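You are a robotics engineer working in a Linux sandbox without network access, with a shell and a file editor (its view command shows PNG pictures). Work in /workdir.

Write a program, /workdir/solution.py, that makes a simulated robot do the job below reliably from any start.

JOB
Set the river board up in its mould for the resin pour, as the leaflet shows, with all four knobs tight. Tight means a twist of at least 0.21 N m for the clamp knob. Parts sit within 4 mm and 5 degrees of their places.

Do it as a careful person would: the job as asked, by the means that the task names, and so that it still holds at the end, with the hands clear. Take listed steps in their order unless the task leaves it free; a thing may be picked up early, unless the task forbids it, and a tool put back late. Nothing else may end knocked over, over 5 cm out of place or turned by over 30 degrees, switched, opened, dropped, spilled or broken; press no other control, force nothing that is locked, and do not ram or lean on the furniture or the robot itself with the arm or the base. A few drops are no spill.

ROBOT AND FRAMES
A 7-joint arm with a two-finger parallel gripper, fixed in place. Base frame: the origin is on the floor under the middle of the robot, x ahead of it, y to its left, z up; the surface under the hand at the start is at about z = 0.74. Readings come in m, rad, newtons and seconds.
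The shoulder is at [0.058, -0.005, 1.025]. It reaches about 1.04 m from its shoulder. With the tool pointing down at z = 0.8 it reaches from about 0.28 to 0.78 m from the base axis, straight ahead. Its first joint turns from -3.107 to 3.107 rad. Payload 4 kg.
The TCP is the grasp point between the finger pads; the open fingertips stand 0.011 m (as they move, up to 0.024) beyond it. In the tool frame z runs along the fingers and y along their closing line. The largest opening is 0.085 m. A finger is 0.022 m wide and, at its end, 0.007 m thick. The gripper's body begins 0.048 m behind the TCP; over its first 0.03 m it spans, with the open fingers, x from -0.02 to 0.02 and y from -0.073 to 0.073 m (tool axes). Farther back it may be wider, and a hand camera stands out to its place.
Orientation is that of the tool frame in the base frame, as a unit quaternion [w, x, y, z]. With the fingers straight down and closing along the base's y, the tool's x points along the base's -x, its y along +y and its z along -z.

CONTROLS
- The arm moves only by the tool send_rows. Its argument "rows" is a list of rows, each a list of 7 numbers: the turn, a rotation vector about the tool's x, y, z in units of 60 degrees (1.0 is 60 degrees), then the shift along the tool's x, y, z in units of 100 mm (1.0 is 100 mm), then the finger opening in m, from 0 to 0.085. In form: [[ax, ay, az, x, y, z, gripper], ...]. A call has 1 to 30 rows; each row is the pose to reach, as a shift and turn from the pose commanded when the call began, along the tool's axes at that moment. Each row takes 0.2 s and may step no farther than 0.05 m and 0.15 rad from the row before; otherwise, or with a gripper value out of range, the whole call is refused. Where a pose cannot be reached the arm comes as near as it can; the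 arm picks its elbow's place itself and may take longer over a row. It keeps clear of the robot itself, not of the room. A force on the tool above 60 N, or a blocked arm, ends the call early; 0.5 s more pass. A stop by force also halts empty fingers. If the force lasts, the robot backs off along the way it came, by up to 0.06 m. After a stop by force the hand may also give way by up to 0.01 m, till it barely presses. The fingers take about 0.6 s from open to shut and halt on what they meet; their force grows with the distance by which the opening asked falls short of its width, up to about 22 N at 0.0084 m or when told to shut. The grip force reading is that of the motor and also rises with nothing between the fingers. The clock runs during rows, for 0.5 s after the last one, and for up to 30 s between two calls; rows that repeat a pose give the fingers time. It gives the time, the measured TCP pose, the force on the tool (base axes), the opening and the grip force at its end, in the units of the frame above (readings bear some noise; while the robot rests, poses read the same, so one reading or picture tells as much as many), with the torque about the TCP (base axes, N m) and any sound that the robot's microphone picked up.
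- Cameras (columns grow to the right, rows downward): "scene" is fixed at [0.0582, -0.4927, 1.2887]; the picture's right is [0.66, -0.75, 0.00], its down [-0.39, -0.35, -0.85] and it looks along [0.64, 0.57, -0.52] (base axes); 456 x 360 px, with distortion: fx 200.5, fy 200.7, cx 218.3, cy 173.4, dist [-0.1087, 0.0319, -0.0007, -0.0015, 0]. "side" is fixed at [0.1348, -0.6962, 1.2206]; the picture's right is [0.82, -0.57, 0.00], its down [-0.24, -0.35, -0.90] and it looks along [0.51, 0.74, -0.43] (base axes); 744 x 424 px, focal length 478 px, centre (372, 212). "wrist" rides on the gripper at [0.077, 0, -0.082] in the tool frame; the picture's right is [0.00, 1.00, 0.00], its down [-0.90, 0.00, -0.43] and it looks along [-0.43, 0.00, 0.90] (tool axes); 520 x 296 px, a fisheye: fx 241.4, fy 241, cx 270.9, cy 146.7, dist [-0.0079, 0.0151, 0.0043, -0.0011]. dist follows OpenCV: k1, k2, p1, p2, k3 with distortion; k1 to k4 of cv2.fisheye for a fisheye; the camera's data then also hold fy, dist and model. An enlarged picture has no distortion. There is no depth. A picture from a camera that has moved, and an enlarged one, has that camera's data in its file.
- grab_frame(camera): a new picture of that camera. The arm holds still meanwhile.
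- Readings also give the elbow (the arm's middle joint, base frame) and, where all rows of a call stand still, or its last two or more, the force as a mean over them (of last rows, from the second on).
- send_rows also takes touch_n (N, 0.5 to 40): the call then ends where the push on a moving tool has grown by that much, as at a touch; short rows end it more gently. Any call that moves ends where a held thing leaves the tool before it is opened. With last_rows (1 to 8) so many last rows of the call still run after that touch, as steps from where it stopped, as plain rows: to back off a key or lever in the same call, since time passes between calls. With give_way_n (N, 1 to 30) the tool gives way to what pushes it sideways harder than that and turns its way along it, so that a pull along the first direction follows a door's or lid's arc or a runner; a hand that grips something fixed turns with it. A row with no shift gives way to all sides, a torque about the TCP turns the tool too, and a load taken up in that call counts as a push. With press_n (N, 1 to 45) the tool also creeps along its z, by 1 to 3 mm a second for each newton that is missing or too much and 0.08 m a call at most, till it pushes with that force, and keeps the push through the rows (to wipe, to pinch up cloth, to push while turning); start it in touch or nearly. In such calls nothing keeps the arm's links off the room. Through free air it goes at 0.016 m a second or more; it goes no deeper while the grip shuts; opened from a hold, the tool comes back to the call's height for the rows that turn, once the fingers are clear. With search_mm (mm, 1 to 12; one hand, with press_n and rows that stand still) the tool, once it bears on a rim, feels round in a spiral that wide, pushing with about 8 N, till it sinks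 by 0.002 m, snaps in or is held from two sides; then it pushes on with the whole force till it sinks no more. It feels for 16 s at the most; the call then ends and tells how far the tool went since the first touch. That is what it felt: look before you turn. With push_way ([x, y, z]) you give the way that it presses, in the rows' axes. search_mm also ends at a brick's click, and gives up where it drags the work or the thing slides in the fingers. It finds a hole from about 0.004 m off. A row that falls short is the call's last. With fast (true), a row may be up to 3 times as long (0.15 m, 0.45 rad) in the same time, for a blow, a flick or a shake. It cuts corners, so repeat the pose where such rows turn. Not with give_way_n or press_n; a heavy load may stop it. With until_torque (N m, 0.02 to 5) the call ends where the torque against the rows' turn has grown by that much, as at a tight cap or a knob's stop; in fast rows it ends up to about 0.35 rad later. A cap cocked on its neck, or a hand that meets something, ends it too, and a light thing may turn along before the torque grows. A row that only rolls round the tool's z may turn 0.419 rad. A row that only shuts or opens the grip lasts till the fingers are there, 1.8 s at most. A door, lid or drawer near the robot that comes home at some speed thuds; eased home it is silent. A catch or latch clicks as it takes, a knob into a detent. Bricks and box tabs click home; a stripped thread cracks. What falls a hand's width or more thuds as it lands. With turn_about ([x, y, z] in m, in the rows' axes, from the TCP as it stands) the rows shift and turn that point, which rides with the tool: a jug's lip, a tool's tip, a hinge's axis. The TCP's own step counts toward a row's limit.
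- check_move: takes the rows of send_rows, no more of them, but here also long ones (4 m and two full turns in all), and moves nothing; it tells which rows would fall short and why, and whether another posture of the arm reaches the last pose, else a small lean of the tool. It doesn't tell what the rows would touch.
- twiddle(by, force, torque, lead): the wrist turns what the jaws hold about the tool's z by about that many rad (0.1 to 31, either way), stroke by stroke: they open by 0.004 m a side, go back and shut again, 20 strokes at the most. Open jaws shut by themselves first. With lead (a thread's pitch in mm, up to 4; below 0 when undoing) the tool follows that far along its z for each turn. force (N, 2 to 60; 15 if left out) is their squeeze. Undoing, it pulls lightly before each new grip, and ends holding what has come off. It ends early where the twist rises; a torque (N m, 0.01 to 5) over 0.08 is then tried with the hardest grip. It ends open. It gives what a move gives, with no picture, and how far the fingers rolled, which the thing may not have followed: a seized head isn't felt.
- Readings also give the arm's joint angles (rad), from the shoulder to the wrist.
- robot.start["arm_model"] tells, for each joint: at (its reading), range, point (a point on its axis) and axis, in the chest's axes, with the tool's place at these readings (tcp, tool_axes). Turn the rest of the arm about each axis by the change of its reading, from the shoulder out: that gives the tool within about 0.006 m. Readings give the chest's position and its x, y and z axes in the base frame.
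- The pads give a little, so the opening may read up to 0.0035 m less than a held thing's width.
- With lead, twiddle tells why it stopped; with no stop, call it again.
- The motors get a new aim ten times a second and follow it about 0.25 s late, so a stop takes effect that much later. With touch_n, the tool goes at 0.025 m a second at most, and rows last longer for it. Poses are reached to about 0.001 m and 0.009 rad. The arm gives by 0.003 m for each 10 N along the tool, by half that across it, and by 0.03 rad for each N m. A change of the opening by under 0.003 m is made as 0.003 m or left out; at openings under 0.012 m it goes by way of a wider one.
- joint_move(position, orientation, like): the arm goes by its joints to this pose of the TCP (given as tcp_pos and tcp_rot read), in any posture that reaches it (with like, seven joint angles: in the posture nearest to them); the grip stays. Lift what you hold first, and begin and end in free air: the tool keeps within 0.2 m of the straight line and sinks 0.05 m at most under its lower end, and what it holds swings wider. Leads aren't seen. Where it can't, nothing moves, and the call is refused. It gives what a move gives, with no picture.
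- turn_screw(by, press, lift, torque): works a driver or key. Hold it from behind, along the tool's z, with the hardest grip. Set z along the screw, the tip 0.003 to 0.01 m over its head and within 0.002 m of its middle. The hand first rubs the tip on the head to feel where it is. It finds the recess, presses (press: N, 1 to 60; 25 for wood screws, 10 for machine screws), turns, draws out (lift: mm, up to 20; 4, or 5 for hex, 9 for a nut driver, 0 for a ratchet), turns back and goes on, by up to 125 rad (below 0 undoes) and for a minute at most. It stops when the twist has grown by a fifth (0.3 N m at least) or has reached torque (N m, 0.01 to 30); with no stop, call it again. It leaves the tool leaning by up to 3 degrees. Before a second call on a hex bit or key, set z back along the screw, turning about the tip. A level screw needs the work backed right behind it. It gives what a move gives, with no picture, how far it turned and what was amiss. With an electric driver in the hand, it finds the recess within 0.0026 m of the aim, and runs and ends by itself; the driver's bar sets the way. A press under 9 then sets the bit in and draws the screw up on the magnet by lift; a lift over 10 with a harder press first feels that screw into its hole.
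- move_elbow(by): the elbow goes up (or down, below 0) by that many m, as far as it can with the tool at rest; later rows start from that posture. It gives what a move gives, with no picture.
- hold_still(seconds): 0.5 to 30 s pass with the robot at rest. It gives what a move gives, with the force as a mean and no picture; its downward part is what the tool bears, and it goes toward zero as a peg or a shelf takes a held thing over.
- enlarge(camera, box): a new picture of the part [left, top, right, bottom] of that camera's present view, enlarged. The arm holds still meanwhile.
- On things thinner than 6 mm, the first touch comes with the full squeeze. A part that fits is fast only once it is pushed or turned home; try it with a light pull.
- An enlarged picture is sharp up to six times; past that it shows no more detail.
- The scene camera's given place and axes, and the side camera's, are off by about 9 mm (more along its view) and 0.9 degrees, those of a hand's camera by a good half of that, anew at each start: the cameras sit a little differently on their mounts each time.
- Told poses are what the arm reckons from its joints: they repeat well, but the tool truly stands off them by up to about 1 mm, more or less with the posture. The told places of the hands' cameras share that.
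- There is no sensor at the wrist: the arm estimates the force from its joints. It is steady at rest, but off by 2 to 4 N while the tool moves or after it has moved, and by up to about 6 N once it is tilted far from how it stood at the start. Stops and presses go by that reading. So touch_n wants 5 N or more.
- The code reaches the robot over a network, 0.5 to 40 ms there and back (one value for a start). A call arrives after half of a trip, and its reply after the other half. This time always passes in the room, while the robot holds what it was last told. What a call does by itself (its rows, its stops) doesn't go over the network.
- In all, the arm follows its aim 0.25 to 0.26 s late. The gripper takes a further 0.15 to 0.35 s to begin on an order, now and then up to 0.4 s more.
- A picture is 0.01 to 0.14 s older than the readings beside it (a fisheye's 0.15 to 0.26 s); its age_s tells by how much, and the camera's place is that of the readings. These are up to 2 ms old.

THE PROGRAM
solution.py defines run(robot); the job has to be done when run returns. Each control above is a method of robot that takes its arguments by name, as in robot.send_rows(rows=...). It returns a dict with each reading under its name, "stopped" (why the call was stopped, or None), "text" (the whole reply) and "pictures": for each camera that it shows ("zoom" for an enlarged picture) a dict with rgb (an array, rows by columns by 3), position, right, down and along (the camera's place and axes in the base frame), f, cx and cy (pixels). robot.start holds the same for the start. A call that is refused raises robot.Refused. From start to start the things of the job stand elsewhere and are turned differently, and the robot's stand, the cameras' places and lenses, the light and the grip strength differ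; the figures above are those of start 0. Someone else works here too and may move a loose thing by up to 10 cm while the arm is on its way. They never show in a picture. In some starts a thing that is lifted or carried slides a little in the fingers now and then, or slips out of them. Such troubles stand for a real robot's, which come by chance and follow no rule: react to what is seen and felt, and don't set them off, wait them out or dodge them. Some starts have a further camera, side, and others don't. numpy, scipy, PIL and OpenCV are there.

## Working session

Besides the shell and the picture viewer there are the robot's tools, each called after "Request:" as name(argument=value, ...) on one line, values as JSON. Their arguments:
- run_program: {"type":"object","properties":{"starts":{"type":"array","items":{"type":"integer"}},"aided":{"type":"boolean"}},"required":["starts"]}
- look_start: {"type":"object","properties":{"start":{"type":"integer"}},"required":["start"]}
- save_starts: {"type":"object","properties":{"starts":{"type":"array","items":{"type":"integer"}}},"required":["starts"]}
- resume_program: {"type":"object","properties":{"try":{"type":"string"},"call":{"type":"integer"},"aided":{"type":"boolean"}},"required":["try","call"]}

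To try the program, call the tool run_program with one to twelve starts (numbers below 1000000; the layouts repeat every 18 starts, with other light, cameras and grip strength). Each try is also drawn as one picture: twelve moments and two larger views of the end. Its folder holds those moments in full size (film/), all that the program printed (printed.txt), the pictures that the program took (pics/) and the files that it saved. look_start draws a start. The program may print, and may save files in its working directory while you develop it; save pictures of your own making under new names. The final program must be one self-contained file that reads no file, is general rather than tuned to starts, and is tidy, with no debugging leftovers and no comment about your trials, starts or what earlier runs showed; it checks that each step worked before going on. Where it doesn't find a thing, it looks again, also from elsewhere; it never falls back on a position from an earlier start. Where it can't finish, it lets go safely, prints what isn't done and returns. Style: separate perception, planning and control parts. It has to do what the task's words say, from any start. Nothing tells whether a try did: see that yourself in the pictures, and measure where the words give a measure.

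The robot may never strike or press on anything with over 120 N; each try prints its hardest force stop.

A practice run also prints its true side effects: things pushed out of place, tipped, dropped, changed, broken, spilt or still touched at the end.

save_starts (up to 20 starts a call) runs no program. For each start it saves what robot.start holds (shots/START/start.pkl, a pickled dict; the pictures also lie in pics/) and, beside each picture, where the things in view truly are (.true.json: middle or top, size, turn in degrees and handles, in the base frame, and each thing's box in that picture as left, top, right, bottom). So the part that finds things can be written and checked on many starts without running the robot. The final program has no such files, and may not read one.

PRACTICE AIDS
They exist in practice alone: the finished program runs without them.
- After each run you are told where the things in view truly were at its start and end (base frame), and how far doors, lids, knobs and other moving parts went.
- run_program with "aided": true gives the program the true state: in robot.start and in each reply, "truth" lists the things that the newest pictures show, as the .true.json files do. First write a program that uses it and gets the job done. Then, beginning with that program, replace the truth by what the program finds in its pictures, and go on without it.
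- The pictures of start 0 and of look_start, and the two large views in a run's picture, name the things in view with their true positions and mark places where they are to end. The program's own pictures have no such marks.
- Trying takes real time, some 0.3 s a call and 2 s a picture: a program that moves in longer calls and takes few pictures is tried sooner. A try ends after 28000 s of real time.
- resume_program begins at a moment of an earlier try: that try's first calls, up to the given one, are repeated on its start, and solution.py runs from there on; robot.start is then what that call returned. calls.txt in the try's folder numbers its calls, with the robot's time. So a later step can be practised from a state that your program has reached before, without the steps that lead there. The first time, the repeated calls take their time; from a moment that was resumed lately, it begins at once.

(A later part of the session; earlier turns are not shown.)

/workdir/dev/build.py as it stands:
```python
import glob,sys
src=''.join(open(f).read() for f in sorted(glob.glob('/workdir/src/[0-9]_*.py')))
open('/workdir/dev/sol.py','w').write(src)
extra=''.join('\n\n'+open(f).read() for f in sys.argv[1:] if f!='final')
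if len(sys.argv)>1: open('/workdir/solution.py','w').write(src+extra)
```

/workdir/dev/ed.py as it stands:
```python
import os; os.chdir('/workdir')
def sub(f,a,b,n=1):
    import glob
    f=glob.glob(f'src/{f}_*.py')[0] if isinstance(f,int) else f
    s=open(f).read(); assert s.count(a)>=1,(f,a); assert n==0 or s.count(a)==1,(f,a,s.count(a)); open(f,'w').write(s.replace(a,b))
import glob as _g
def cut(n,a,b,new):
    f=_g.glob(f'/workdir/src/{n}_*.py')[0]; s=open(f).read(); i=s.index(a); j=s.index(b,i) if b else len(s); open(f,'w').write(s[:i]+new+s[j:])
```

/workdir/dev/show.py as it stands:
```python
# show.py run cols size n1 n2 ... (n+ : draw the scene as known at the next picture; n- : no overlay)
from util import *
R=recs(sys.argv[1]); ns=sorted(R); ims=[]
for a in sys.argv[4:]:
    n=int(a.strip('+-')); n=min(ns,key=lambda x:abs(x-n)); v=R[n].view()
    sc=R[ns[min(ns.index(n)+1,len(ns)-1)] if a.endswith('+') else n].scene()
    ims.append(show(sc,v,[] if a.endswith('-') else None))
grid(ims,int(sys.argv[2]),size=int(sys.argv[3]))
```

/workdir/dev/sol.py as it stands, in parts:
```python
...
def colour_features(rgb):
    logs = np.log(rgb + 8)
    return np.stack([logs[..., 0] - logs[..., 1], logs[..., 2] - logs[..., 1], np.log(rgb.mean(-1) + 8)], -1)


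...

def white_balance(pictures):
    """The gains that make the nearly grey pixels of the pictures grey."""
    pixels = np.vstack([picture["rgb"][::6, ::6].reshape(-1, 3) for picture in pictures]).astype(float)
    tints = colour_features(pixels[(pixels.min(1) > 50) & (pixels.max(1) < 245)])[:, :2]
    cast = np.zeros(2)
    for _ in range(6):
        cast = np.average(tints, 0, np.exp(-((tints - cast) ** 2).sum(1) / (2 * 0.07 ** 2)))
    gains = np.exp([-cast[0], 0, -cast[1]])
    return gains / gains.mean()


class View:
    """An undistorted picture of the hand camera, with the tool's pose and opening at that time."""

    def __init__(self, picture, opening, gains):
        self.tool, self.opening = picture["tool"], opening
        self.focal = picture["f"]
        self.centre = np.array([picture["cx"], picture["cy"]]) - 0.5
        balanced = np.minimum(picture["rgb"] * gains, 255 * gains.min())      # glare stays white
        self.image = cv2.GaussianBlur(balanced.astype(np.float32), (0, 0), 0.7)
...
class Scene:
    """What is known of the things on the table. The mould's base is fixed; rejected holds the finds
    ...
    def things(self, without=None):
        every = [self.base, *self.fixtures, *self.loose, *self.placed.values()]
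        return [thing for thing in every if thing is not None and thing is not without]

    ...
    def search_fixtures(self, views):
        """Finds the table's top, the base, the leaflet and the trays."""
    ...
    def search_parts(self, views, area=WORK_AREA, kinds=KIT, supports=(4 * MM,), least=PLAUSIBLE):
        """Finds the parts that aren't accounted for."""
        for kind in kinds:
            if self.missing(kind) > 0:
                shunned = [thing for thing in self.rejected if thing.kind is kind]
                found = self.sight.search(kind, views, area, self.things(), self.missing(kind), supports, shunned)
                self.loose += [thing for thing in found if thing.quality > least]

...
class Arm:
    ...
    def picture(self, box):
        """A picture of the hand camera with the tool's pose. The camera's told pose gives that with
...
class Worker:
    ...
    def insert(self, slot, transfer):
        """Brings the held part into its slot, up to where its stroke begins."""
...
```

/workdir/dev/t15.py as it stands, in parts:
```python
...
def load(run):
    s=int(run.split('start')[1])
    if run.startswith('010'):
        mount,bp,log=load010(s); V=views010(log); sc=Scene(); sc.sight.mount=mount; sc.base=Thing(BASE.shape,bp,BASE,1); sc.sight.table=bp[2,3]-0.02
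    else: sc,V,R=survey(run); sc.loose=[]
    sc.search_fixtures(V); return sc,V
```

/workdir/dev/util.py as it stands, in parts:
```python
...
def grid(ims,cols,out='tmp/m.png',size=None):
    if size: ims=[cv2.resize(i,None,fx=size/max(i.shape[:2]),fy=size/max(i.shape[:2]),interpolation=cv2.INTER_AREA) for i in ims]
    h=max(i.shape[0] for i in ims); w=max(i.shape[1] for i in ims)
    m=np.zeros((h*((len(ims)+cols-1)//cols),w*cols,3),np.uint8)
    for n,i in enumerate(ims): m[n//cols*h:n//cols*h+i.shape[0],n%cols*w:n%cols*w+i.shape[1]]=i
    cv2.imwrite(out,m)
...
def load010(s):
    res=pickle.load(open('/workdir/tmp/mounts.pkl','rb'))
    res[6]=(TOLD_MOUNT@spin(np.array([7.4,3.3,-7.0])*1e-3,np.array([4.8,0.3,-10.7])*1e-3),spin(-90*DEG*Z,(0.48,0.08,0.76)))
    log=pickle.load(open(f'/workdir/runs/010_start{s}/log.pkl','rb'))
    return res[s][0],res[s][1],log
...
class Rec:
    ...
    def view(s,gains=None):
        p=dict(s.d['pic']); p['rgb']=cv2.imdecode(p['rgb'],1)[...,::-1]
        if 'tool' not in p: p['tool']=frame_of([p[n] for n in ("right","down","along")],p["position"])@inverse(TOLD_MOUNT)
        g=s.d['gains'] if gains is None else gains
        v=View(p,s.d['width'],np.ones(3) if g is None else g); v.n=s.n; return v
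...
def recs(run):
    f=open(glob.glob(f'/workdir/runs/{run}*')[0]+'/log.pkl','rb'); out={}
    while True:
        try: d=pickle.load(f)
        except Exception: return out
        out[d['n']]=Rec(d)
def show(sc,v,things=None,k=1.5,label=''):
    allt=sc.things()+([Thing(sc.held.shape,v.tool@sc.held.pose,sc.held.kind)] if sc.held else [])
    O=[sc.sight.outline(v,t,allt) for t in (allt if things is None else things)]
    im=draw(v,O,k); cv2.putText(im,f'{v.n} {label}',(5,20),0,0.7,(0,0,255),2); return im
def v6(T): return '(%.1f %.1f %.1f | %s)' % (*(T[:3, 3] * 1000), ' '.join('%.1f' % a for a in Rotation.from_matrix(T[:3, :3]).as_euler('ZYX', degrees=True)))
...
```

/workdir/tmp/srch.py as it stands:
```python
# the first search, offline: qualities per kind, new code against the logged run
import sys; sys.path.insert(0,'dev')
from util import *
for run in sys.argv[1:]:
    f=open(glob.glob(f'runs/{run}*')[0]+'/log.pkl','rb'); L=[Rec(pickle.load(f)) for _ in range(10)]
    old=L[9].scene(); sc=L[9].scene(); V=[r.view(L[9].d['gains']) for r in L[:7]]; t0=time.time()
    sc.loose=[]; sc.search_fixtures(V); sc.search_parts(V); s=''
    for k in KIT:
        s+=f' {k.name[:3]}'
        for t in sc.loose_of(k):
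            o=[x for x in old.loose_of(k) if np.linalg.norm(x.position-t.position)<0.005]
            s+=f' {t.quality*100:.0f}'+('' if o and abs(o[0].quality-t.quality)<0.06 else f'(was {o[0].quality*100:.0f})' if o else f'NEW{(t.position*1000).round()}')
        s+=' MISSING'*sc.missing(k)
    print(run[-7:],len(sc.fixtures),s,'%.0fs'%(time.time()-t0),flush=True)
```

Request:
run_program(starts=[48,63,1001,1002,1003,1004,1006,1009,1010,1012,1013,1016])

```text
start 48: the program ran to its end; ended at 2200 s after 777 calls; force stops 0; side effects: none; picture: runs/028_start48/film.png
truly, at the start (base frame, m): mould base middle [0.497, 0.081, 0.785], turned -92.0 degrees; long mould wall middle [0.441, 0.512, 0.768], turned -2.0 degrees; short mould wall middle [0.722, -0.211, 0.76], turned 9.0 degrees; hold-down bar middle [0.51, -0.128, 0.756], turned -90.0 degrees; long mould wall middle [0.439, 0.463, 0.768], turned -2.0 degrees; short mould wall middle [0.53, -0.293, 0.768], turned -90.0 degrees; hold-down bar middle [0.51, -0.183, 0.756], turned -90.0 degrees; dark wood slab middle [0.437, 0.402, 0.758], turned -2.0 degrees; pale wood slab middle [0.416, 0.316, 0.758], turned 2.0 degrees; bow-tie key middle [0.296, -0.086, 0.76], turned 146.0 degrees; bow-tie key middle [0.339, -0.183, 0.763], turned -90.0 degrees; bow-tie key middle [0.376, -0.227, 0.763], turned -86.0 degrees; pressure pad middle [0.59, -0.352, 0.758], turned -90.0 degrees; pressure pad middle [0.535, -0.352, 0.758], turned -90.0 degrees; pressure pad middle [0.476, -0.334, 0.758], turned -87.0 degrees; pressure pad middle [0.26, -0.372, 0.752], turned -90.0 degrees
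truly, at the end (base frame, m): mould base middle [0.497, 0.081, 0.785], turned -92.0 degrees; long mould wall middle [0.576, 0.078, 0.78], turned 88.0 degrees; short mould wall middle [0.493, -0.051, 0.78], turned 88.0 degrees; hold-down bar middle [0.499, 0.175, 0.808], turned -92.0 degrees; long mould wall middle [0.417, 0.082, 0.78], turned -92.0 degrees; short mould wall middle [0.501, 0.211, 0.78], turned -92.0 degrees; hold-down bar middle [0.493, -0.015, 0.808], turned -92.0 degrees; dark wood slab middle [0.453, 0.08, 0.77], turned -92.0 degrees; pale wood slab middle [0.539, 0.079, 0.77], turned -92.0 degrees; bow-tie key middle [0.5, 0.079, 0.775], turned 89.0 degrees; bow-tie key middle [0.495, 0.127, 0.775], turned -91.0 degrees; bow-tie key middle [0.501, 0.031, 0.775], turned -91.0 degrees; pressure pad middle [0.541, -0.016, 0.79], turned -63.0 degrees; pressure pad middle [0.548, 0.174, 0.79], turned -55.0 degrees; pressure pad middle [0.447, -0.013, 0.79], turned -45.0 degrees; pressure pad middle [0.452, 0.176, 0.79], turned 91.0 degrees
The board is set up and its knobs are tight.
placed 19 clock 2200 real 4357 cpu 207

start 63: the program ran to its end; ended at 2037 s after 729 calls; force stops 0; side effects: none; picture: runs/028_start63/film.png
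truly, at the start (base frame, m): mould base middle [0.613, 0.232, 0.785], turned -88.0 degrees; long mould wall middle [0.55, 0.662, 0.768], turned 0.0 degrees; short mould wall middle [0.63, -0.088, 0.768], turned -90.0 degrees; hold-down bar middle [0.61, 0.022, 0.756], turned -90.0 degrees; long mould wall middle [0.526, 0.616, 0.768], turned -178.0 degrees; short mould wall middle [0.63, -0.143, 0.768], turned -90.0 degrees; hold-down bar middle [0.61, -0.033, 0.756], turned -90.0 degrees; dark wood slab middle [0.55, 0.552, 0.758], turned 0.0 degrees; pale wood slab middle [0.55, 0.457, 0.758], turned 0.0 degrees; bow-tie key middle [0.393, 0.069, 0.76], turned 30.0 degrees; bow-tie key middle [0.4, -0.028, 0.763], turned -93.0 degrees; bow-tie key middle [0.439, -0.088, 0.763], turned -90.0 degrees; pressure pad middle [0.726, -0.186, 0.754], turned -110.0 degrees; pressure pad middle [0.635, -0.202, 0.758], turned -90.0 degrees; pressure pad middle [0.58, -0.202, 0.758], turned -90.0 degrees; pressure pad middle [0.525, -0.202, 0.758], turned -90.0 degrees
truly, at the end (base frame, m): mould base middle [0.613, 0.232, 0.785], turned -88.0 degrees; long mould wall middle [0.692, 0.235, 0.78], turned 92.0 degrees; short mould wall middle [0.617, 0.101, 0.78], turned -88.0 degrees; hold-down bar middle [0.609, 0.327, 0.808], turned -88.0 degrees; long mould wall middle [0.533, 0.229, 0.78], turned -88.0 degrees; short mould wall middle [0.607, 0.363, 0.78], turned -88.0 degrees; hold-down bar middle [0.617, 0.137, 0.808], turned -88.0 degrees; dark wood slab middle [0.57, 0.231, 0.77], turned -88.0 degrees; pale wood slab middle [0.655, 0.235, 0.77], turned -88.0 degrees; bow-tie key middle [0.615, 0.233, 0.775], turned 93.0 degrees; bow-tie key middle [0.621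, 0.185, 0.775], turned -87.0 degrees; bow-tie key middle [0.608, 0.28, 0.775], turned -87.0 degrees; pressure pad middle [0.562, 0.326, 0.79], turned 36.0 degrees; pressure pad middle [0.664, 0.14, 0.79], turned -67.0 degrees; pressure pad middle [0.569, 0.135, 0.79], turned -100.0 degrees; pressure pad middle [0.657, 0.33, 0.79], turned -42.0 degrees
The board is set up and its knobs are tight.
placed 19 clock 2037 real 3892 cpu 170

start 1001: the program ran to its end; ended at 2086 s after 770 calls; force stops 0; side effects: none; picture: runs/028_start1001/film.png
truly, at the start (base frame, m): mould base middle [0.48, 0.13, 0.785], turned -90.0 degrees; long mould wall middle [0.458, 0.561, 0.768], turned -3.0 degrees; short mould wall middle [0.656, -0.214, 0.76], turned -168.0 degrees; hold-down bar middle [0.51, -0.078, 0.756], turned -90.0 degrees; long mould wall middle [0.456, 0.512, 0.768], turned -3.0 degrees; short mould wall middle [0.53, -0.243, 0.768], turned -90.0 degrees; hold-down bar middle [0.51, -0.133, 0.756], turned -90.0 degrees; dark wood slab middle [0.42, 0.46, 0.758], turned 179.0 degrees; pale wood slab middle [0.448, 0.356, 0.758], turned -3.0 degrees; bow-tie key middle [0.318, -0.041, 0.761], turned 45.0 degrees; bow-tie key middle [0.339, -0.133, 0.763], turned -90.0 degrees; bow-tie key middle [0.382, -0.177, 0.763], turned 86.0 degrees; pressure pad middle [0.588, -0.287, 0.758], turned 10.0 degrees; pressure pad middle [0.542, -0.306, 0.758], turned -42.0 degrees; pressure pad middle [0.48, -0.302, 0.758], turned -90.0 degrees; pressure pad middle [0.425, -0.302, 0.758], turned -90.0 degrees
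truly, at the end (base frame, m): mould base middle [0.48, 0.13, 0.785], turned -90.0 degrees; long mould wall middle [0.4, 0.129, 0.78], turned -90.0 degrees; short mould wall middle [0.48, -0.002, 0.78], turned -90.0 degrees; hold-down bar middle [0.48, 0.034, 0.808], turned -90.0 degrees; long mould wall middle [0.559, 0.129, 0.78], turned 90.0 degrees; short mould wall middle [0.48, 0.261, 0.78], turned -90.0 degrees; hold-down bar middle [0.48, 0.225, 0.808], turned -90.0 degrees; dark wood slab middle [0.436, 0.128, 0.77], turned -90.0 degrees; pale wood slab middle [0.522, 0.128, 0.77], turned -90.0 degrees; bow-tie key middle [0.477, 0.176, 0.775], turned 90.0 degrees; bow-tie key middle [0.483, 0.128, 0.775], turned -90.0 degrees; bow-tie key middle [0.486, 0.08, 0.775], turned 90.0 degrees; pressure pad middle [0.433, 0.033, 0.79], turned 44.0 degrees; pressure pad middle [0.527, 0.223, 0.79], turned -16.0 degrees; pressure pad middle [0.433, 0.224, 0.79], turned -49.0 degrees; pressure pad middle [0.527, 0.034, 0.79], turned -44.0 degrees
The board is set up and its knobs are tight.
placed 19 clock 2086 real 4015 cpu 142

start 1002: the program ran to its end; ended at 2455 s after 800 calls; force stops 0; side effects: none; picture: runs/028_start1002/film.png
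truly, at the start (base frame, m): mould base middle [0.497, 0.081, 0.785], turned -92.0 degrees; long mould wall middle [0.441, 0.512, 0.768], turned -2.0 degrees; short mould wall middle [0.722, -0.211, 0.76], turned 9.0 degrees; hold-down bar middle [0.51, -0.128, 0.756], turned -90.0 degrees; long mould wall middle [0.439, 0.463, 0.768], turned -2.0 degrees; short mould wall middle [0.53, -0.293, 0.768], turned -90.0 degrees; hold-down bar middle [0.51, -0.183, 0.756], turned -90.0 degrees; dark wood slab middle [0.437, 0.402, 0.758], turned -2.0 degrees; pale wood slab middle [0.416, 0.316, 0.758], turned 2.0 degrees; bow-tie key middle [0.296, -0.086, 0.76], turned 146.0 degrees; bow-tie key middle [0.339, -0.183, 0.763], turned -90.0 degrees; bow-tie key middle [0.376, -0.227, 0.763], turned -86.0 degrees; pressure pad middle [0.59, -0.352, 0.758], turned -90.0 degrees; pressure pad middle [0.535, -0.352, 0.758], turned -90.0 degrees; pressure pad middle [0.476, -0.334, 0.758], turned -87.0 degrees; pressure pad middle [0.26, -0.372, 0.752], turned -90.0 degrees
truly, at the end (base frame, m): mould base middle [0.496, 0.08, 0.785], turned -92.0 degrees; long mould wall middle [0.576, 0.077, 0.78], turned 88.0 degrees; short mould wall middle [0.492, -0.051, 0.78], turned 88.0 degrees; hold-down bar middle [0.5, 0.175, 0.808], turned -92.0 degrees; long mould wall middle [0.417, 0.082, 0.78], turned -92.0 degrees; short mould wall middle [0.501, 0.211, 0.78], turned -92.0 degrees; hold-down bar middle [0.493, -0.014, 0.808], turned -92.0 degrees; dark wood slab middle [0.453, 0.082, 0.77], turned -92.0 degrees; pale wood slab middle [0.539, 0.079, 0.77], turned -92.0 degrees; bow-tie key middle [0.499, 0.081, 0.775], turned 88.0 degrees; bow-tie key middle [0.496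, 0.129, 0.775], turned -92.0 degrees; bow-tie key middle [0.5, 0.033, 0.775], turned -92.0 degrees; pressure pad middle [0.541, -0.016, 0.79], turned -61.0 degrees; pressure pad middle [0.548, 0.174, 0.79], turned -60.0 degrees; pressure pad middle [0.447, -0.012, 0.79], turned -39.0 degrees; pressure pad middle [0.453, 0.177, 0.79], turned -65.0 degrees
Setback: the knob isn't where it was.
The board is set up and its knobs are tight.
placed 19 clock 2455 real 4657 cpu 192

start 1003: the program ran to its end; ended at 2503 s after 971 calls; force stops 0; side effects: none; picture: runs/028_start1003/film.png
truly, at the start (base frame, m): mould base middle [0.438, 0.23, 0.785], turned -89.0 degrees; long mould wall middle [0.433, 0.712, 0.749], turned 179.0 degrees; short mould wall middle [0.48, -0.088, 0.768], turned -90.0 degrees; hold-down bar middle [0.46, 0.022, 0.756], turned -90.0 degrees; long mould wall middle [0.487, 0.62, 0.768], turned -179.0 degrees; short mould wall middle [0.48, -0.143, 0.768], turned -90.0 degrees; hold-down bar middle [0.46, -0.033, 0.756], turned -90.0 degrees; dark wood slab middle [0.398, 0.558, 0.758], turned -1.0 degrees; pale wood slab middle [0.396, 0.463, 0.758], turned -1.0 degrees; bow-tie key middle [0.289, 0.022, 0.763], turned -90.0 degrees; bow-tie key middle [0.289, -0.033, 0.763], turned -90.0 degrees; bow-tie key middle [0.341, -0.087, 0.763], turned 84.0 degrees; pressure pad middle [0.558, -0.219, 0.758], turned 71.0 degrees; pressure pad middle [0.496, -0.188, 0.758], turned 139.0 degrees; pressure pad middle [0.43, -0.202, 0.758], turned -90.0 degrees; pressure pad middle [0.364, -0.249, 0.752], turned -4.0 degrees
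truly, at the end (base frame, m): mould base middle [0.438, 0.23, 0.785], turned -89.0 degrees; long mould wall middle [0.359, 0.23, 0.78], turned 91.0 degrees; short mould wall middle [0.44, 0.1, 0.78], turned -89.0 degrees; hold-down bar middle [0.437, 0.326, 0.808], turned -89.0 degrees; long mould wall middle [0.518, 0.232, 0.78], turned -89.0 degrees; short mould wall middle [0.437, 0.362, 0.78], turned -89.0 degrees; hold-down bar middle [0.439, 0.136, 0.808], turned -89.0 degrees; dark wood slab middle [0.395, 0.231, 0.77], turned -89.0 degrees; pale wood slab middle [0.481, 0.232, 0.77], turned -89.0 degrees; bow-tie key middle [0.445, 0.184, 0.775], turned -89.0 degrees; bow-tie key middle [0.441, 0.232, 0.775], turned -89.0 degrees; bow-tie key middle [0.435, 0.279, 0.775], turned 91.0 degrees; pressure pad middle [0.392, 0.136, 0.79], turned 101.0 degrees; pressure pad middle [0.487, 0.137, 0.79], turned 146.0 degrees; pressure pad middle [0.485, 0.327, 0.79], turned -61.0 degrees; pressure pad middle [0.391, 0.326, 0.79], turned -142.0 degrees
Setback: the long wall slipped out of the fingers.
Setback: the long wall isn't where it was.
Setback: the fingers didn't close on the long wall.
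Setback: the pale slab slipped out of the fingers.
The board is set up and its knobs are tight.
placed 19 clock 2503 real 4660 cpu 244

start 1004: the program ran to its end; ended at 1946 s after 678 calls; force stops 0; side effects: none; picture: runs/028_start1004/film.png
truly, at the start (base frame, m): mould base middle [0.501, 0.086, 0.785], turned 0.0 degrees; long mould wall middle [0.484, 0.507, 0.768], turned -2.0 degrees; short mould wall middle [0.796, -0.202, 0.76], turned -153.0 degrees; hold-down bar middle [0.56, -0.128, 0.756], turned -90.0 degrees; long mould wall middle [0.482, 0.458, 0.768], turned -2.0 degrees; short mould wall middle [0.58, -0.293, 0.768], turned -90.0 degrees; hold-down bar middle [0.56, -0.183, 0.756], turned -90.0 degrees; dark wood slab middle [0.479, 0.397, 0.758], turned -2.0 degrees; pale wood slab middle [0.475, 0.302, 0.758], turned -2.0 degrees; bow-tie key middle [0.389, -0.128, 0.763], turned -90.0 degrees; bow-tie key middle [0.342, -0.288, 0.763], turned 84.0 degrees; bow-tie key middle [0.389, -0.238, 0.763], turned -90.0 degrees; pressure pad middle [0.663, -0.372, 0.758], turned -88.0 degrees; pressure pad middle [0.585, -0.352, 0.758], turned -90.0 degrees; pressure pad middle [0.54, -0.373, 0.758], turned -121.0 degrees; pressure pad middle [0.475, -0.352, 0.758], turned -90.0 degrees
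truly, at the end (base frame, m): mould base middle [0.501, 0.086, 0.785], turned 0.0 degrees; long mould wall middle [0.5, 0.165, 0.78], turned -180.0 degrees; short mould wall middle [0.369, 0.085, 0.78], turned -180.0 degrees; hold-down bar middle [0.406, 0.085, 0.808], turned 0.0 degrees; long mould wall middle [0.501, 0.006, 0.78], turned 0.0 degrees; short mould wall middle [0.632, 0.087, 0.78], turned 0.0 degrees; hold-down bar middle [0.596, 0.086, 0.808], turned 0.0 degrees; dark wood slab middle [0.502, 0.043, 0.77], turned 0.0 degrees; pale wood slab middle [0.5, 0.128, 0.77], turned 0.0 degrees; bow-tie key middle [0.501, 0.089, 0.775], turned 2.0 degrees; bow-tie key middle [0.549, 0.092, 0.775], turned -178.0 degrees; bow-tie key middle [0.453, 0.082, 0.775], turned 1.0 degrees; pressure pad middle [0.405, 0.132, 0.79], turned 28.0 degrees; pressure pad middle [0.595, 0.134, 0.79], turned 36.0 degrees; pressure pad middle [0.407, 0.038, 0.79], turned 6.0 degrees; pressure pad middle [0.597, 0.039, 0.79], turned 18.0 degrees
The board is set up and its knobs are tight.
placed 19 clock 1946 real 3685 cpu 130

start 1006: the program ran to its end; ended at 1931 s after 675 calls; force stops 0; side effects: none; picture: runs/028_start1006/film.png
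truly, at the start (base frame, m): mould base middle [0.58, 0.23, 0.785], turned -90.0 degrees; long mould wall middle [0.573, 0.694, 0.766], turned -16.0 degrees; short mould wall middle [0.829, -0.102, 0.76], turned -17.0 degrees; hold-down bar middle [0.61, 0.022, 0.756], turned -90.0 degrees; long mould wall middle [0.55, 0.613, 0.768], turned 0.0 degrees; short mould wall middle [0.63, -0.143, 0.768], turned -90.0 degrees; hold-down bar middle [0.61, -0.033, 0.756], turned -90.0 degrees; dark wood slab middle [0.55, 0.552, 0.758], turned 0.0 degrees; pale wood slab middle [0.55, 0.457, 0.758], turned 0.0 degrees; bow-tie key middle [0.426, 0.084, 0.759], turned -171.0 degrees; bow-tie key middle [0.439, -0.033, 0.763], turned -90.0 degrees; bow-tie key middle [0.478, -0.078, 0.763], turned 99.0 degrees; pressure pad middle [0.724, -0.196, 0.754], turned 153.0 degrees; pressure pad middle [0.635, -0.202, 0.758], turned -90.0 degrees; pressure pad middle [0.58, -0.202, 0.758], turned -90.0 degrees; pressure pad middle [0.534, -0.193, 0.758], turned 82.0 degrees
truly, at the end (base frame, m): mould base middle [0.58, 0.23, 0.785], turned -90.0 degrees; long mould wall middle [0.66, 0.231, 0.78], turned 90.0 degrees; short mould wall middle [0.581, 0.099, 0.78], turned 90.0 degrees; hold-down bar middle [0.579, 0.325, 0.808], turned -90.0 degrees; long mould wall middle [0.501, 0.23, 0.78], turned -90.0 degrees; short mould wall middle [0.581, 0.362, 0.78], turned -90.0 degrees; hold-down bar middle [0.581, 0.135, 0.808], turned -90.0 degrees; dark wood slab middle [0.537, 0.232, 0.77], turned -90.0 degrees; pale wood slab middle [0.623, 0.23, 0.77], turned -90.0 degrees; bow-tie key middle [0.586, 0.183, 0.775], turned -91.0 degrees; bow-tie key middle [0.583, 0.231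, 0.775], turned -90.0 degrees; bow-tie key middle [0.576, 0.279, 0.775], turned 89.0 degrees; pressure pad middle [0.534, 0.326, 0.79], turned -60.0 degrees; pressure pad middle [0.627, 0.135, 0.79], turned -70.0 degrees; pressure pad middle [0.627, 0.324, 0.79], turned -76.0 degrees; pressure pad middle [0.533, 0.136, 0.79], turned 109.0 degrees
The board is set up and its knobs are tight.
placed 19 clock 1931 real 3611 cpu 118

start 1009: the program ran to its end; ended at 2314 s after 894 calls; force stops 0; side effects: none; picture: runs/028_start1009/film.png
truly, at the start (base frame, m): mould base middle [0.63, 0.03, 0.785], turned -90.0 degrees; long mould wall middle [0.574, 0.458, 0.768], turned 2.0 degrees; short mould wall middle [0.681, -0.287, 0.768], turned -90.0 degrees; hold-down bar middle [0.661, -0.177, 0.756], turned -90.0 degrees; long mould wall middle [0.575, 0.409, 0.768], turned 2.0 degrees; short mould wall middle [0.681, -0.342, 0.768], turned -90.0 degrees; hold-down bar middle [0.661, -0.232, 0.756], turned -90.0 degrees; dark wood slab middle [0.577, 0.348, 0.758], turned 2.0 degrees; pale wood slab middle [0.579, 0.253, 0.758], turned 2.0 degrees; bow-tie key middle [0.425, -0.128, 0.752], turned 120.0 degrees; bow-tie key middle [0.49, -0.233, 0.763], turned -90.0 degrees; bow-tie key middle [0.49, -0.288, 0.763], turned -90.0 degrees; pressure pad middle [0.741, -0.401, 0.758], turned -90.0 degrees; pressure pad middle [0.702, -0.449, 0.752], turned -176.0 degrees; pressure pad middle [0.631, -0.401, 0.758], turned -90.0 degrees; pressure pad middle [0.569, -0.38, 0.758], turned -59.0 degrees
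truly, at the end (base frame, m): mould base middle [0.63, 0.03, 0.785], turned -90.0 degrees; long mould wall middle [0.551, 0.03, 0.78], turned -90.0 degrees; short mould wall middle [0.631, -0.102, 0.78], turned -90.0 degrees; hold-down bar middle [0.63, 0.125, 0.808], turned -90.0 degrees; long mould wall middle [0.71, 0.03, 0.78], turned 90.0 degrees; short mould wall middle [0.631, 0.161, 0.78], turned -90.0 degrees; hold-down bar middle [0.63, -0.065, 0.808], turned -90.0 degrees; dark wood slab middle [0.588, 0.029, 0.77], turned -90.0 degrees; pale wood slab middle [0.673, 0.03, 0.77], turned -90.0 degrees; bow-tie key middle [0.636, -0.019, 0.775], turned -89.0 degrees; bow-tie key middle [0.628, 0.077, 0.775], turned -89.0 degrees; bow-tie key middle [0.634, 0.029, 0.775], turned -89.0 degrees; pressure pad middle [0.679, -0.064, 0.79], turned -94.0 degrees; pressure pad middle [0.584, 0.124, 0.79], turned 35.0 degrees; pressure pad middle [0.678, 0.125, 0.79], turned -19.0 degrees; pressure pad middle [0.583, -0.066, 0.79], turned -20.0 degrees
Setback: the fingers didn't close on the knob.
The board is set up and its knobs are tight.
placed 19 clock 2314 real 4253 cpu 303

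start 1010: the program ran to its end; ended at 2208 s after 878 calls; force stops 0; side effects: none; picture: runs/028_start1010/film.png
truly, at the start (base frame, m): mould base middle [0.53, 0.13, 0.785], turned -90.0 degrees; long mould wall middle [0.478, 0.56, 0.768], turned 2.0 degrees; short mould wall middle [0.764, -0.185, 0.76], turned -12.0 degrees; hold-down bar middle [0.56, -0.078, 0.756], turned -90.0 degrees; long mould wall middle [0.48, 0.511, 0.768], turned 2.0 degrees; short mould wall middle [0.58, -0.243, 0.768], turned -90.0 degrees; hold-down bar middle [0.56, -0.133, 0.756], turned -90.0 degrees; dark wood slab middle [0.482, 0.449, 0.758], turned 2.0 degrees; pale wood slab middle [0.486, 0.355, 0.758], turned 2.0 degrees; bow-tie key middle [0.389, -0.078, 0.763], turned -90.0 degrees; bow-tie key middle [0.389, -0.133, 0.763], turned -90.0 degrees; bow-tie key middle [0.389, -0.188, 0.763], turned -90.0 degrees; pressure pad middle [0.652, -0.336, 0.754], turned 168.0 degrees; pressure pad middle [0.598, -0.321, 0.758], turned -46.0 degrees; pressure pad middle [0.53, -0.302, 0.758], turned -90.0 degrees; pressure pad middle [0.475, -0.302, 0.758], turned -90.0 degrees
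truly, at the end (base frame, m): mould base middle [0.53, 0.13, 0.785], turned -90.0 degrees; long mould wall middle [0.45, 0.131, 0.78], turned -90.0 degrees; short mould wall middle [0.53, 0.262, 0.78], turned -90.0 degrees; hold-down bar middle [0.53, 0.226, 0.808], turned -90.0 degrees; long mould wall middle [0.61, 0.131, 0.78], turned 90.0 degrees; short mould wall middle [0.53, 0.0, 0.78], turned -90.0 degrees; hold-down bar middle [0.531, 0.036, 0.808], turned -90.0 degrees; dark wood slab middle [0.488, 0.132, 0.77], turned -89.0 degrees; pale wood slab middle [0.573, 0.132, 0.77], turned -90.0 degrees; bow-tie key middle [0.533, 0.131, 0.775], turned -90.0 degrees; bow-tie key middle [0.537, 0.084, 0.775], turned -90.0 degrees; bow-tie key middle [0.528, 0.18, 0.775], turned -90.0 degrees; pressure pad middle [0.578, 0.225, 0.79], turned -118.0 degrees; pressure pad middle [0.578, 0.036, 0.79], turned -9.0 degrees; pressure pad middle [0.484, 0.226, 0.79], turned -60.0 degrees; pressure pad middle [0.484, 0.036, 0.79], turned -51.0 degrees
Setback: the short wall slipped out of the fingers.
Setback: the short wall slipped out of the fingers.
Setback: the short wall slipped out of the fingers.
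The board is set up and its knobs are tight.
placed 19 clock 2208 real 4087 cpu 196

start 1012: the program ran to its end; ended at 125 s after 68 calls; force stops 0; side effects: none; picture: runs/028_start1012/film.png
truly, at the start (base frame, m): mould base middle [0.53, 0.18, 0.785], turned -90.0 degrees; long mould wall middle [0.513, 0.611, 0.768], turned -2.0 degrees; short mould wall middle [0.58, -0.138, 0.768], turned -90.0 degrees; hold-down bar middle [0.56, -0.028, 0.756], turned -90.0 degrees; long mould wall middle [0.511, 0.562, 0.768], turned -2.0 degrees; short mould wall middle [0.58, -0.193, 0.768], turned -90.0 degrees; hold-down bar middle [0.56, -0.083, 0.756], turned -90.0 degrees; dark wood slab middle [0.509, 0.501, 0.758], turned -2.0 degrees; pale wood slab middle [0.506, 0.406, 0.758], turned -2.0 degrees; bow-tie key middle [0.384, 0.023, 0.76], turned 3.0 degrees; bow-tie key middle [0.389, -0.083, 0.763], turned -90.0 degrees; bow-tie key middle [0.389, -0.138, 0.763], turned -90.0 degrees; pressure pad middle [0.643, -0.231, 0.758], turned 46.0 degrees; pressure pad middle [0.585, -0.252, 0.758], turned -90.0 degrees; pressure pad middle [0.53, -0.252, 0.758], turned -90.0 degrees; pressure pad middle [0.475, -0.252, 0.758], turned -90.0 degrees
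truly, at the end (base frame, m): mould base middle [0.53, 0.18, 0.785], turned -90.0 degrees; long mould wall middle [0.513, 0.611, 0.768], turned -2.0 degrees; short mould wall middle [0.58, -0.138, 0.768], turned -90.0 degrees; hold-down bar middle [0.56, -0.028, 0.756], turned -90.0 degrees; long mould wall middle [0.511, 0.562, 0.768], turned -2.0 degrees; short mould wall middle [0.58, -0.193, 0.768], turned -90.0 degrees; hold-down bar middle [0.56, -0.083, 0.756], turned -90.0 degrees; dark wood slab middle [0.509, 0.501, 0.758], turned -2.0 degrees; pale wood slab middle [0.506, 0.406, 0.758], turned -2.0 degrees; bow-tie key middle [0.384, 0.023, 0.76], turned 3.0 degrees; bow-tie key middle [0.389, -0.083, 0.763], turned -90.0 degrees; bow-tie key middle [0.389, -0.138, 0.763], turned -90.0 degrees; pressure pad middle [0.643, -0.231, 0.758], turned 46.0 degrees; pressure pad middle [0.585, -0.252, 0.758], turned -90.0 degrees; pressure pad middle [0.53, -0.252, 0.758], turned -90.0 degrees; pressure pad middle [0.475, -0.252, 0.758], turned -90.0 degrees
Setback: the mould's base wasn't found.
Not done: placing 2 of the long walls; placing 2 of the short walls; placing 2 of the slabs; placing 3 of the keys; placing 4 of the pads; placing 2 of the bars; placing 4 of the knobs; tightening all four knobs
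placed 0 clock 125 real 303 cpu 34

start 1013: the program ran to its end; ended at 1937 s after 685 calls; force stops 0; side effects: none; picture: runs/028_start1013/film.png
truly, at the start (base frame, m): mould base middle [0.548, 0.131, 0.785], turned -91.0 degrees; long mould wall middle [0.478, 0.565, 0.768], turned 3.0 degrees; short mould wall middle [0.703, -0.182, 0.765], turned -89.0 degrees; hold-down bar middle [0.559, -0.073, 0.756], turned -90.0 degrees; long mould wall middle [0.481, 0.516, 0.768], turned 3.0 degrees; short mould wall middle [0.554, -0.231, 0.768], turned -99.0 degrees; hold-down bar middle [0.559, -0.128, 0.756], turned -90.0 degrees; dark wood slab middle [0.484, 0.454, 0.758], turned 3.0 degrees; pale wood slab middle [0.49, 0.36, 0.758], turned 3.0 degrees; bow-tie key middle [0.388, -0.073, 0.763], turned -90.0 degrees; bow-tie key middle [0.388, -0.128, 0.763], turned -90.0 degrees; bow-tie key middle [0.388, -0.183, 0.763], turned -90.0 degrees; pressure pad middle [0.648, -0.331, 0.754], turned 109.0 degrees; pressure pad middle [0.609, -0.281, 0.758], turned 10.0 degrees; pressure pad middle [0.518, -0.287, 0.758], turned -8.0 degrees; pressure pad middle [0.474, -0.297, 0.758], turned -90.0 degrees
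truly, at the end (base frame, m): mould base middle [0.548, 0.132, 0.785], turned -91.0 degrees; long mould wall middle [0.628, 0.131, 0.78], turned 89.0 degrees; short mould wall middle [0.547, 0.001, 0.78], turned -91.0 degrees; hold-down bar middle [0.55, 0.227, 0.808], turned -91.0 degrees; long mould wall middle [0.469, 0.133, 0.78], turned -91.0 degrees; short mould wall middle [0.551, 0.263, 0.78], turned -91.0 degrees; hold-down bar middle [0.546, 0.037, 0.808], turned -91.0 degrees; dark wood slab middle [0.505, 0.133, 0.77], turned -91.0 degrees; pale wood slab middle [0.591, 0.132, 0.77], turned -91.0 degrees; bow-tie key middle [0.546, 0.18, 0.775], turned -91.0 degrees; bow-tie key middle [0.552, 0.132, 0.775], turned -91.0 degrees; bow-tie key middle [0.554, 0.084, 0.775], turned -91.0 degrees; pressure pad middle [0.503, 0.227, 0.79], turned 30.0 degrees; pressure pad middle [0.598, 0.226, 0.79], turned 38.0 degrees; pressure pad middle [0.595, 0.036, 0.79], turned 28.0 degrees; pressure pad middle [0.5, 0.038, 0.79], turned -55.0 degrees
Setback: the key isn't where it was.
The board is set up and its knobs are tight.
placed 19 clock 1937 real 3540 cpu 125

start 1016: the program ran to its end; ended at 2149 s after 830 calls; force stops 0; side effects: none; picture: runs/028_start1016/film.png
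truly, at the start (base frame, m): mould base middle [0.58, 0.18, 0.785], turned -90.0 degrees; long mould wall middle [0.554, 0.607, 0.768], turned -2.0 degrees; short mould wall middle [0.63, -0.138, 0.768], turned -90.0 degrees; hold-down bar middle [0.61, -0.028, 0.756], turned -90.0 degrees; long mould wall middle [0.553, 0.558, 0.768], turned -2.0 degrees; short mould wall middle [0.63, -0.193, 0.768], turned -90.0 degrees; hold-down bar middle [0.61, -0.083, 0.756], turned -90.0 degrees; dark wood slab middle [0.551, 0.497, 0.758], turned -2.0 degrees; pale wood slab middle [0.548, 0.402, 0.758], turned -2.0 degrees; bow-tie key middle [0.398, 0.054, 0.755], turned -67.0 degrees; bow-tie key middle [0.439, -0.083, 0.763], turned -90.0 degrees; bow-tie key middle [0.468, -0.172, 0.763], turned 179.0 degrees; pressure pad middle [0.683, -0.245, 0.758], turned -65.0 degrees; pressure pad middle [0.477, -0.301, 0.752], turned 2.0 degrees; pressure pad middle [0.618, -0.245, 0.758], turned -9.0 degrees; pressure pad middle [0.521, -0.299, 0.752], turned 180.0 degrees
truly, at the end (base frame, m): mould base middle [0.58, 0.18, 0.785], turned -90.0 degrees; long mould wall middle [0.659, 0.181, 0.78], turned 90.0 degrees; short mould wall middle [0.58, 0.049, 0.78], turned -89.0 degrees; hold-down bar middle [0.579, 0.085, 0.808], turned -90.0 degrees; long mould wall middle [0.5, 0.18, 0.78], turned -90.0 degrees; short mould wall middle [0.58, 0.312, 0.78], turned -90.0 degrees; hold-down bar middle [0.58, 0.276, 0.808], turned -90.0 degrees; dark wood slab middle [0.536, 0.18, 0.77], turned -90.0 degrees; pale wood slab middle [0.623, 0.181, 0.77], turned -90.0 degrees; bow-tie key middle [0.586, 0.133, 0.775], turned -90.0 degrees; bow-tie key middle [0.583,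 0.181, 0.775], turned -89.0 degrees; bow-tie key middle [0.578, 0.229, 0.775], turned -90.0 degrees; pressure pad middle [0.627, 0.086, 0.79], turned -46.0 degrees; pressure pad middle [0.532, 0.275, 0.79], turned -169.0 degrees; pressure pad middle [0.628, 0.275, 0.79], turned 10.0 degrees; pressure pad middle [0.533, 0.085, 0.79], turned -156.0 degrees
Setback: the key isn't where it was.
Setback: the bar slipped out of the fingers.
The board is set up and its knobs are tight.
placed 19 clock 2148 real 3869 cpu 150
```

```bash
cd /workdir; grep -v ' \. ' runs/028_start1012/log.txt | cut -c1-200 | head -20; python dev/show.py 028_start1012 3 450 5- 8- 11- 14- 17- 23-; ls runs/028_start1003 runs/028_start1003/film
```

```text
   0    0.0  > explore [] 
   0    0.0   > unwind [] 
   2   11.1   > survey [0] 
  23   34.1   < search base -> [] 2.5s
  23   34.1   > survey [10] 
  44   71.3   < search base -> [] 2.6s
  44   71.3   > survey [-10] 
  67  110.7   < search base -> [] 2.4s
  67  110.7  ! explore the mould's base wasn't found
runs/028_start1003:
calls.txt
film
film.png
log.pkl
log.txt
pics
printed.txt
solution.py

runs/028_start1003/film:
00_0s.png
01_36s.png
02_145s.png
03_218s.png
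04_352s.png
05_490s.png
06_769s.png
07_1050s.png
08_1392s.png
09_1689s.png
10_2173s.png
11_2503s.png
```

View /workdir/tmp/m.png

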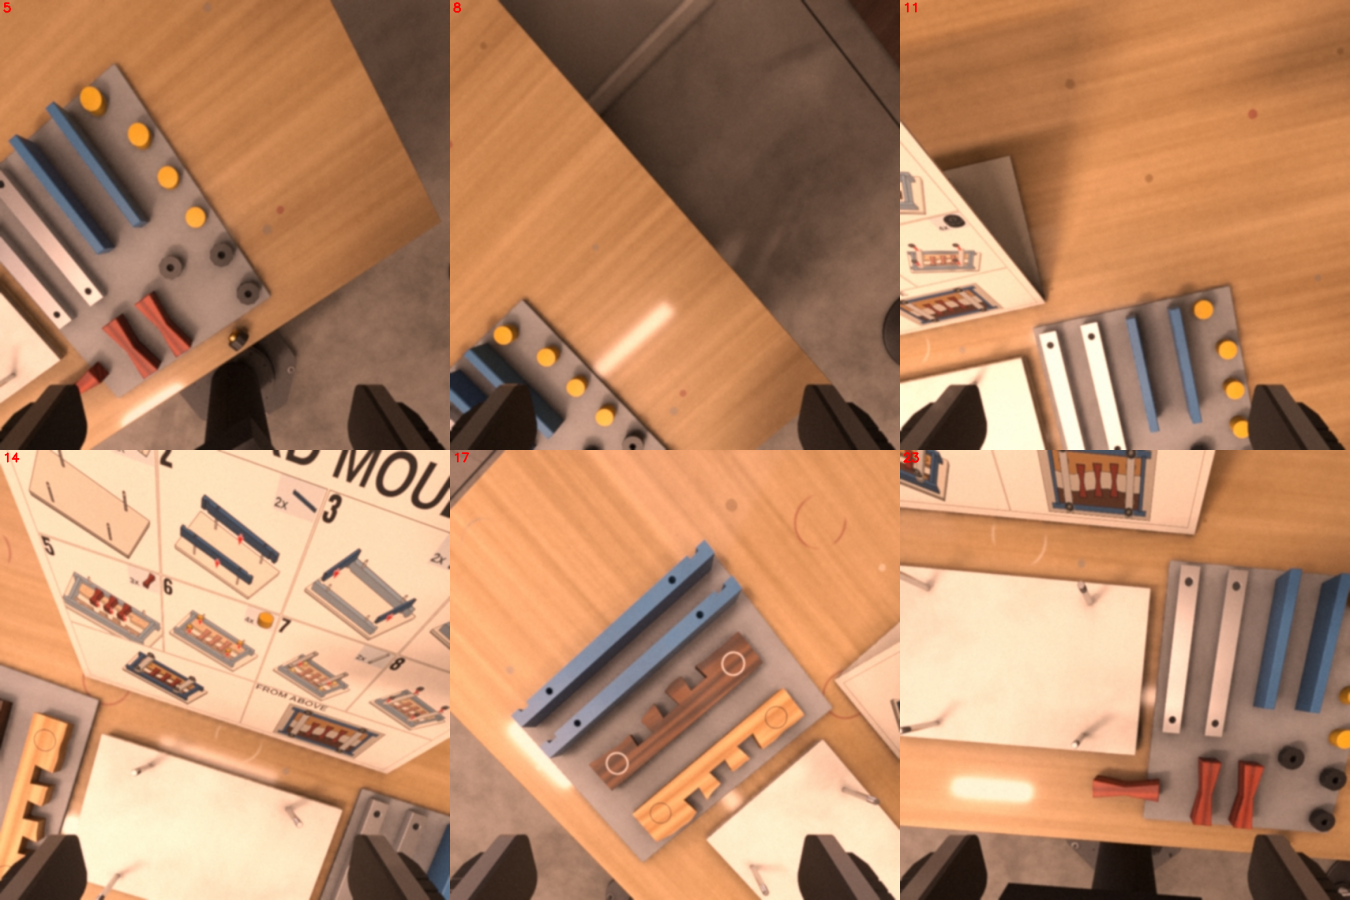

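```bash
cd /workdir && cat > tmp/wb.py <<'E'
import sys; sys.path.insert(0,'dev')
from util import *
# tint histograms of the survey pictures, with the estimated cast
ims=[]
for run in sys.argv[1:]:
    f=open(glob.glob(f'runs/{run}*')[0]+'/log.pkl','rb'); L=[Rec(pickle.load(f)) for _ in range(7)]
    P=[dict(rgb=cv2.imdecode(r.d['pic']['rgb'],1)[...,::-1]) for r in L]
    g=white_balance(P); cast=-np.log(g/g[1])[[0,2]]
    px=np.vstack([p['rgb'][::4,::4].reshape(-1,3) for p in P]).astype(float); t=colour_features(px[(px.min(1)>50)&(px.max(1)<245)])
    H=np.histogram2d(t[:,1],t[:,0],(130,90),((-1,0.3),(-0.3,0.6)))[0]
    im=cv2.applyColorMap((np.log1p(H)/np.log1p(H.max())*255).astype(np.uint8),cv2.COLORMAP_JET); im=cv2.resize(im,None,fx=2,fy=2,interpolation=0)
    cv2.drawMarker(im,(int((cast[0]+0.3)*200),int((cast[1]+1)*200)),(255,255,255),0,12,1); cv2.drawMarker(im,(60,200),(0,0,0),1,8,1)
    cv2.putText(im,run[9:],(2,12),0,0.45,(255,255,255),1); ims.append(im); print(run[9:],cast.round(2),end='; ')
grid(ims,8)
E
python tmp/wb.py $(ls runs | grep '^02[78]') | fold -w 200
```

```text
25 [ 0.03 -0.04]; 30 [-0.03  0.02]; 31 [ 0.01 -0.05]; 37 [ 0.03 -0.04]; 43 [ 0.03 -0.02]; 48 [ 0.05 -0.05]; 49 [ 0.06 -0.03]; 50 [ 0.05 -0.09]; 54 [ 0.01 -0.04]; 63 [ 0.07 -0.07]; 67 [0.01 0.01]; 70 [
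 0.04 -0.02]; 1001 [ 0.07 -0.1 ]; 1002 [ 0.01 -0.05]; 1003 [ 0.03 -0.03]; 1004 [ 0.04 -0.06]; 1006 [ 0.04 -0.05]; 1009 [ 0.03 -0.05]; 1010 [-0.01 -0.04]; 1012 [-0.06  0.12]; 1013 [ 0.13 -0.09]; 1016 [
 0.06 -0.05]; 48 [ 0.05 -0.04]; 63 [ 0.07 -0.07]; 
```

View /workdir/tmp/m.png

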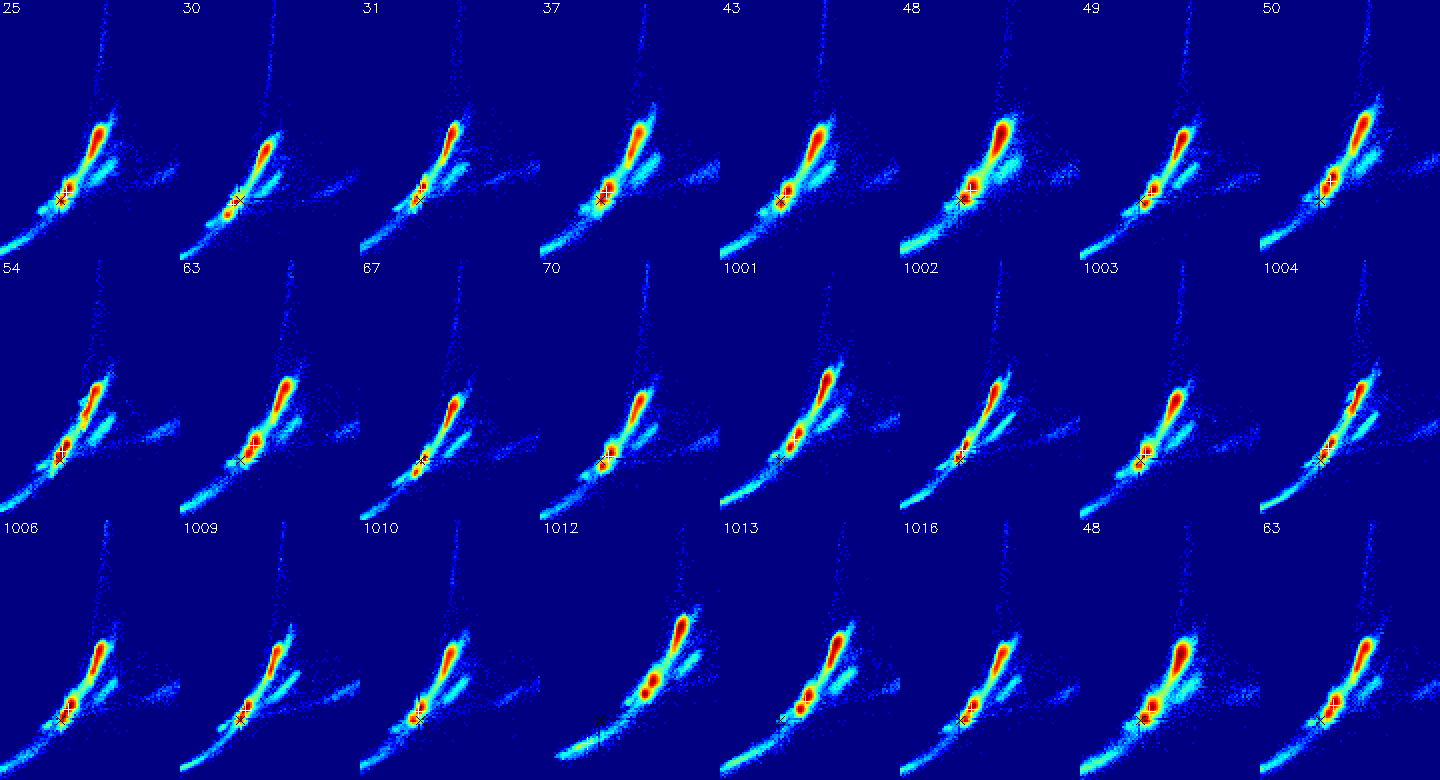

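```bash
cd /workdir && cat > tmp/e4.py <<'E'
import sys; sys.path.insert(0,'dev')
from ed import *
cut(3, 'def white_balance(pictures):', 'class View:', '''def white_balance(pictures):
    """The gains that take out the colour cast of pictures which show mostly grey things and pale wood."""
    pixels = np.vstack([picture["rgb"][::12, ::12].reshape(-1, 3) for picture in pictures]).astype(float)
    tints = colour_features(pixels[(pixels.min(1) > 50) & (pixels.max(1) < 245)])[:, :2]

    def nearness(tint):
        return np.exp(-((tints - tint) ** 2).sum(1) / (2 * 0.07 ** 2))

    casts = np.array(list(itertools.product(np.linspace(-0.4, 0.4, 17), repeat=2)))
    cast = max(casts, key=lambda cast: nearness(cast).sum() * nearness(cast + (0.17, -0.3)).sum())
    for _ in range(6):
        cast = np.average(tints, 0, nearness(cast))
    gains = np.exp([-cast[0], 0, -cast[1]])
    return gains / gains.mean()


''')
E
python tmp/e4.py; python tmp/wb.py $(ls runs | grep '^02[78]') | fold -w 200; python tmp/srch.py 028_start1013; cat > tmp/d1012.py <<'E'
import sys; sys.path.insert(0,'dev')
from util import *
R=recs('028_start1012'); ns=sorted(R)[:7]
g=white_balance([dict(rgb=cv2.imdecode(R[n].d['pic']['rgb'],1)[...,::-1]) for n in ns]); V=[R[n].view(g) for n in ns]
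sc=Scene(); sc.search_fixtures(V); print(g,v6(sc.base.pose),sc.base.quality,sc.sight.top); sc.search_parts(V)
print([(t.kind.name,round(t.quality,2)) for t in sc.things()])
grid([show(sc,v) for v in (V[0],V[4],V[6])],3,size=500)
E
python tmp/d1012.py
```

```text
25 [ 0.03 -0.04]; 30 [-0.03  0.02]; 31 [ 0.01 -0.05]; 37 [ 0.03 -0.03]; 43 [ 0.03 -0.02]; 48 [ 0.05 -0.05]; 49 [ 0.06 -0.03]; 50 [ 0.05 -0.09]; 54 [ 0.01 -0.05]; 63 [ 0.07 -0.07]; 67 [0.01 0.01]; 70 [
 0.04 -0.02]; 1001 [ 0.07 -0.1 ]; 1002 [ 0.01 -0.05]; 1003 [ 0.03 -0.03]; 1004 [ 0.04 -0.06]; 1006 [ 0.04 -0.05]; 1009 [ 0.03 -0.05]; 1010 [-0.01 -0.04]; 1012 [ 0.25 -0.17]; 1013 [ 0.13 -0.09]; 1016 [
 0.06 -0.05]; 48 [ 0.05 -0.05]; 63 [ 0.07 -0.07]; art1013 3  lon 72 71 pal 71 dar 71 bar 63 60 sho 66 62 key 82 81 68 pad 75 73 72 66 kno 76 73 69 64 41s
[0.788 1.012 1.2  ] (532.9 182.1 771.5 | 90.1 0.0 0.0) 0.7170334495937681 [[ 0.285 -0.515]
 [ 1.08  -0.515]
 [ 1.08   0.88 ]
 [ 0.285  0.88 ]]
[('base', np.float64(0.72)), ('leaflet', np.float64(0.31)), ('tray', np.float64(0.25)), ('tray', np.float64(0.22)), ('long wall', np.float64(0.55)), ('long wall', np.float64(0.39)), ('dark slab', np.float64(0.45)), ('bar', np.float64(0.6)), ('bar', np.float64(0.37)), ('short wall', np.float64(0.71)), ('short wall', np.float64(0.63)), ('key', np.float64(0.68)), ('key', np.float64(0.66)), ('key', np.float64(0.65)), ('pad', np.float64(0.81)), ('pad', np.float64(0.77)), ('pad', np.float64(0.75)), ('pad', np.float64(0.68)), ('knob', np.float64(0.72)), ('knob', np.float64(0.67)), ('knob', np.float64(0.62)), ('knob', np.float64(0.41))]Traceback (most recent call last):
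  File "/workdir/tmp/d1012.py", line 7, in <module>
    grid([show(sc,v) for v in (V[0],V[4],V[6])],3,size=500)
          ~~~~^^^^^^
  File "/workdir/dev/util.py", line 67, in show
    allt=sc.things()+([Thing(sc.held.shape,v.tool@sc.held.pose,sc.held.kind)] if sc.held else [])
                                                                                 ^^^^^^^
AttributeError: 'Scene' object has no attribute 'held'
```

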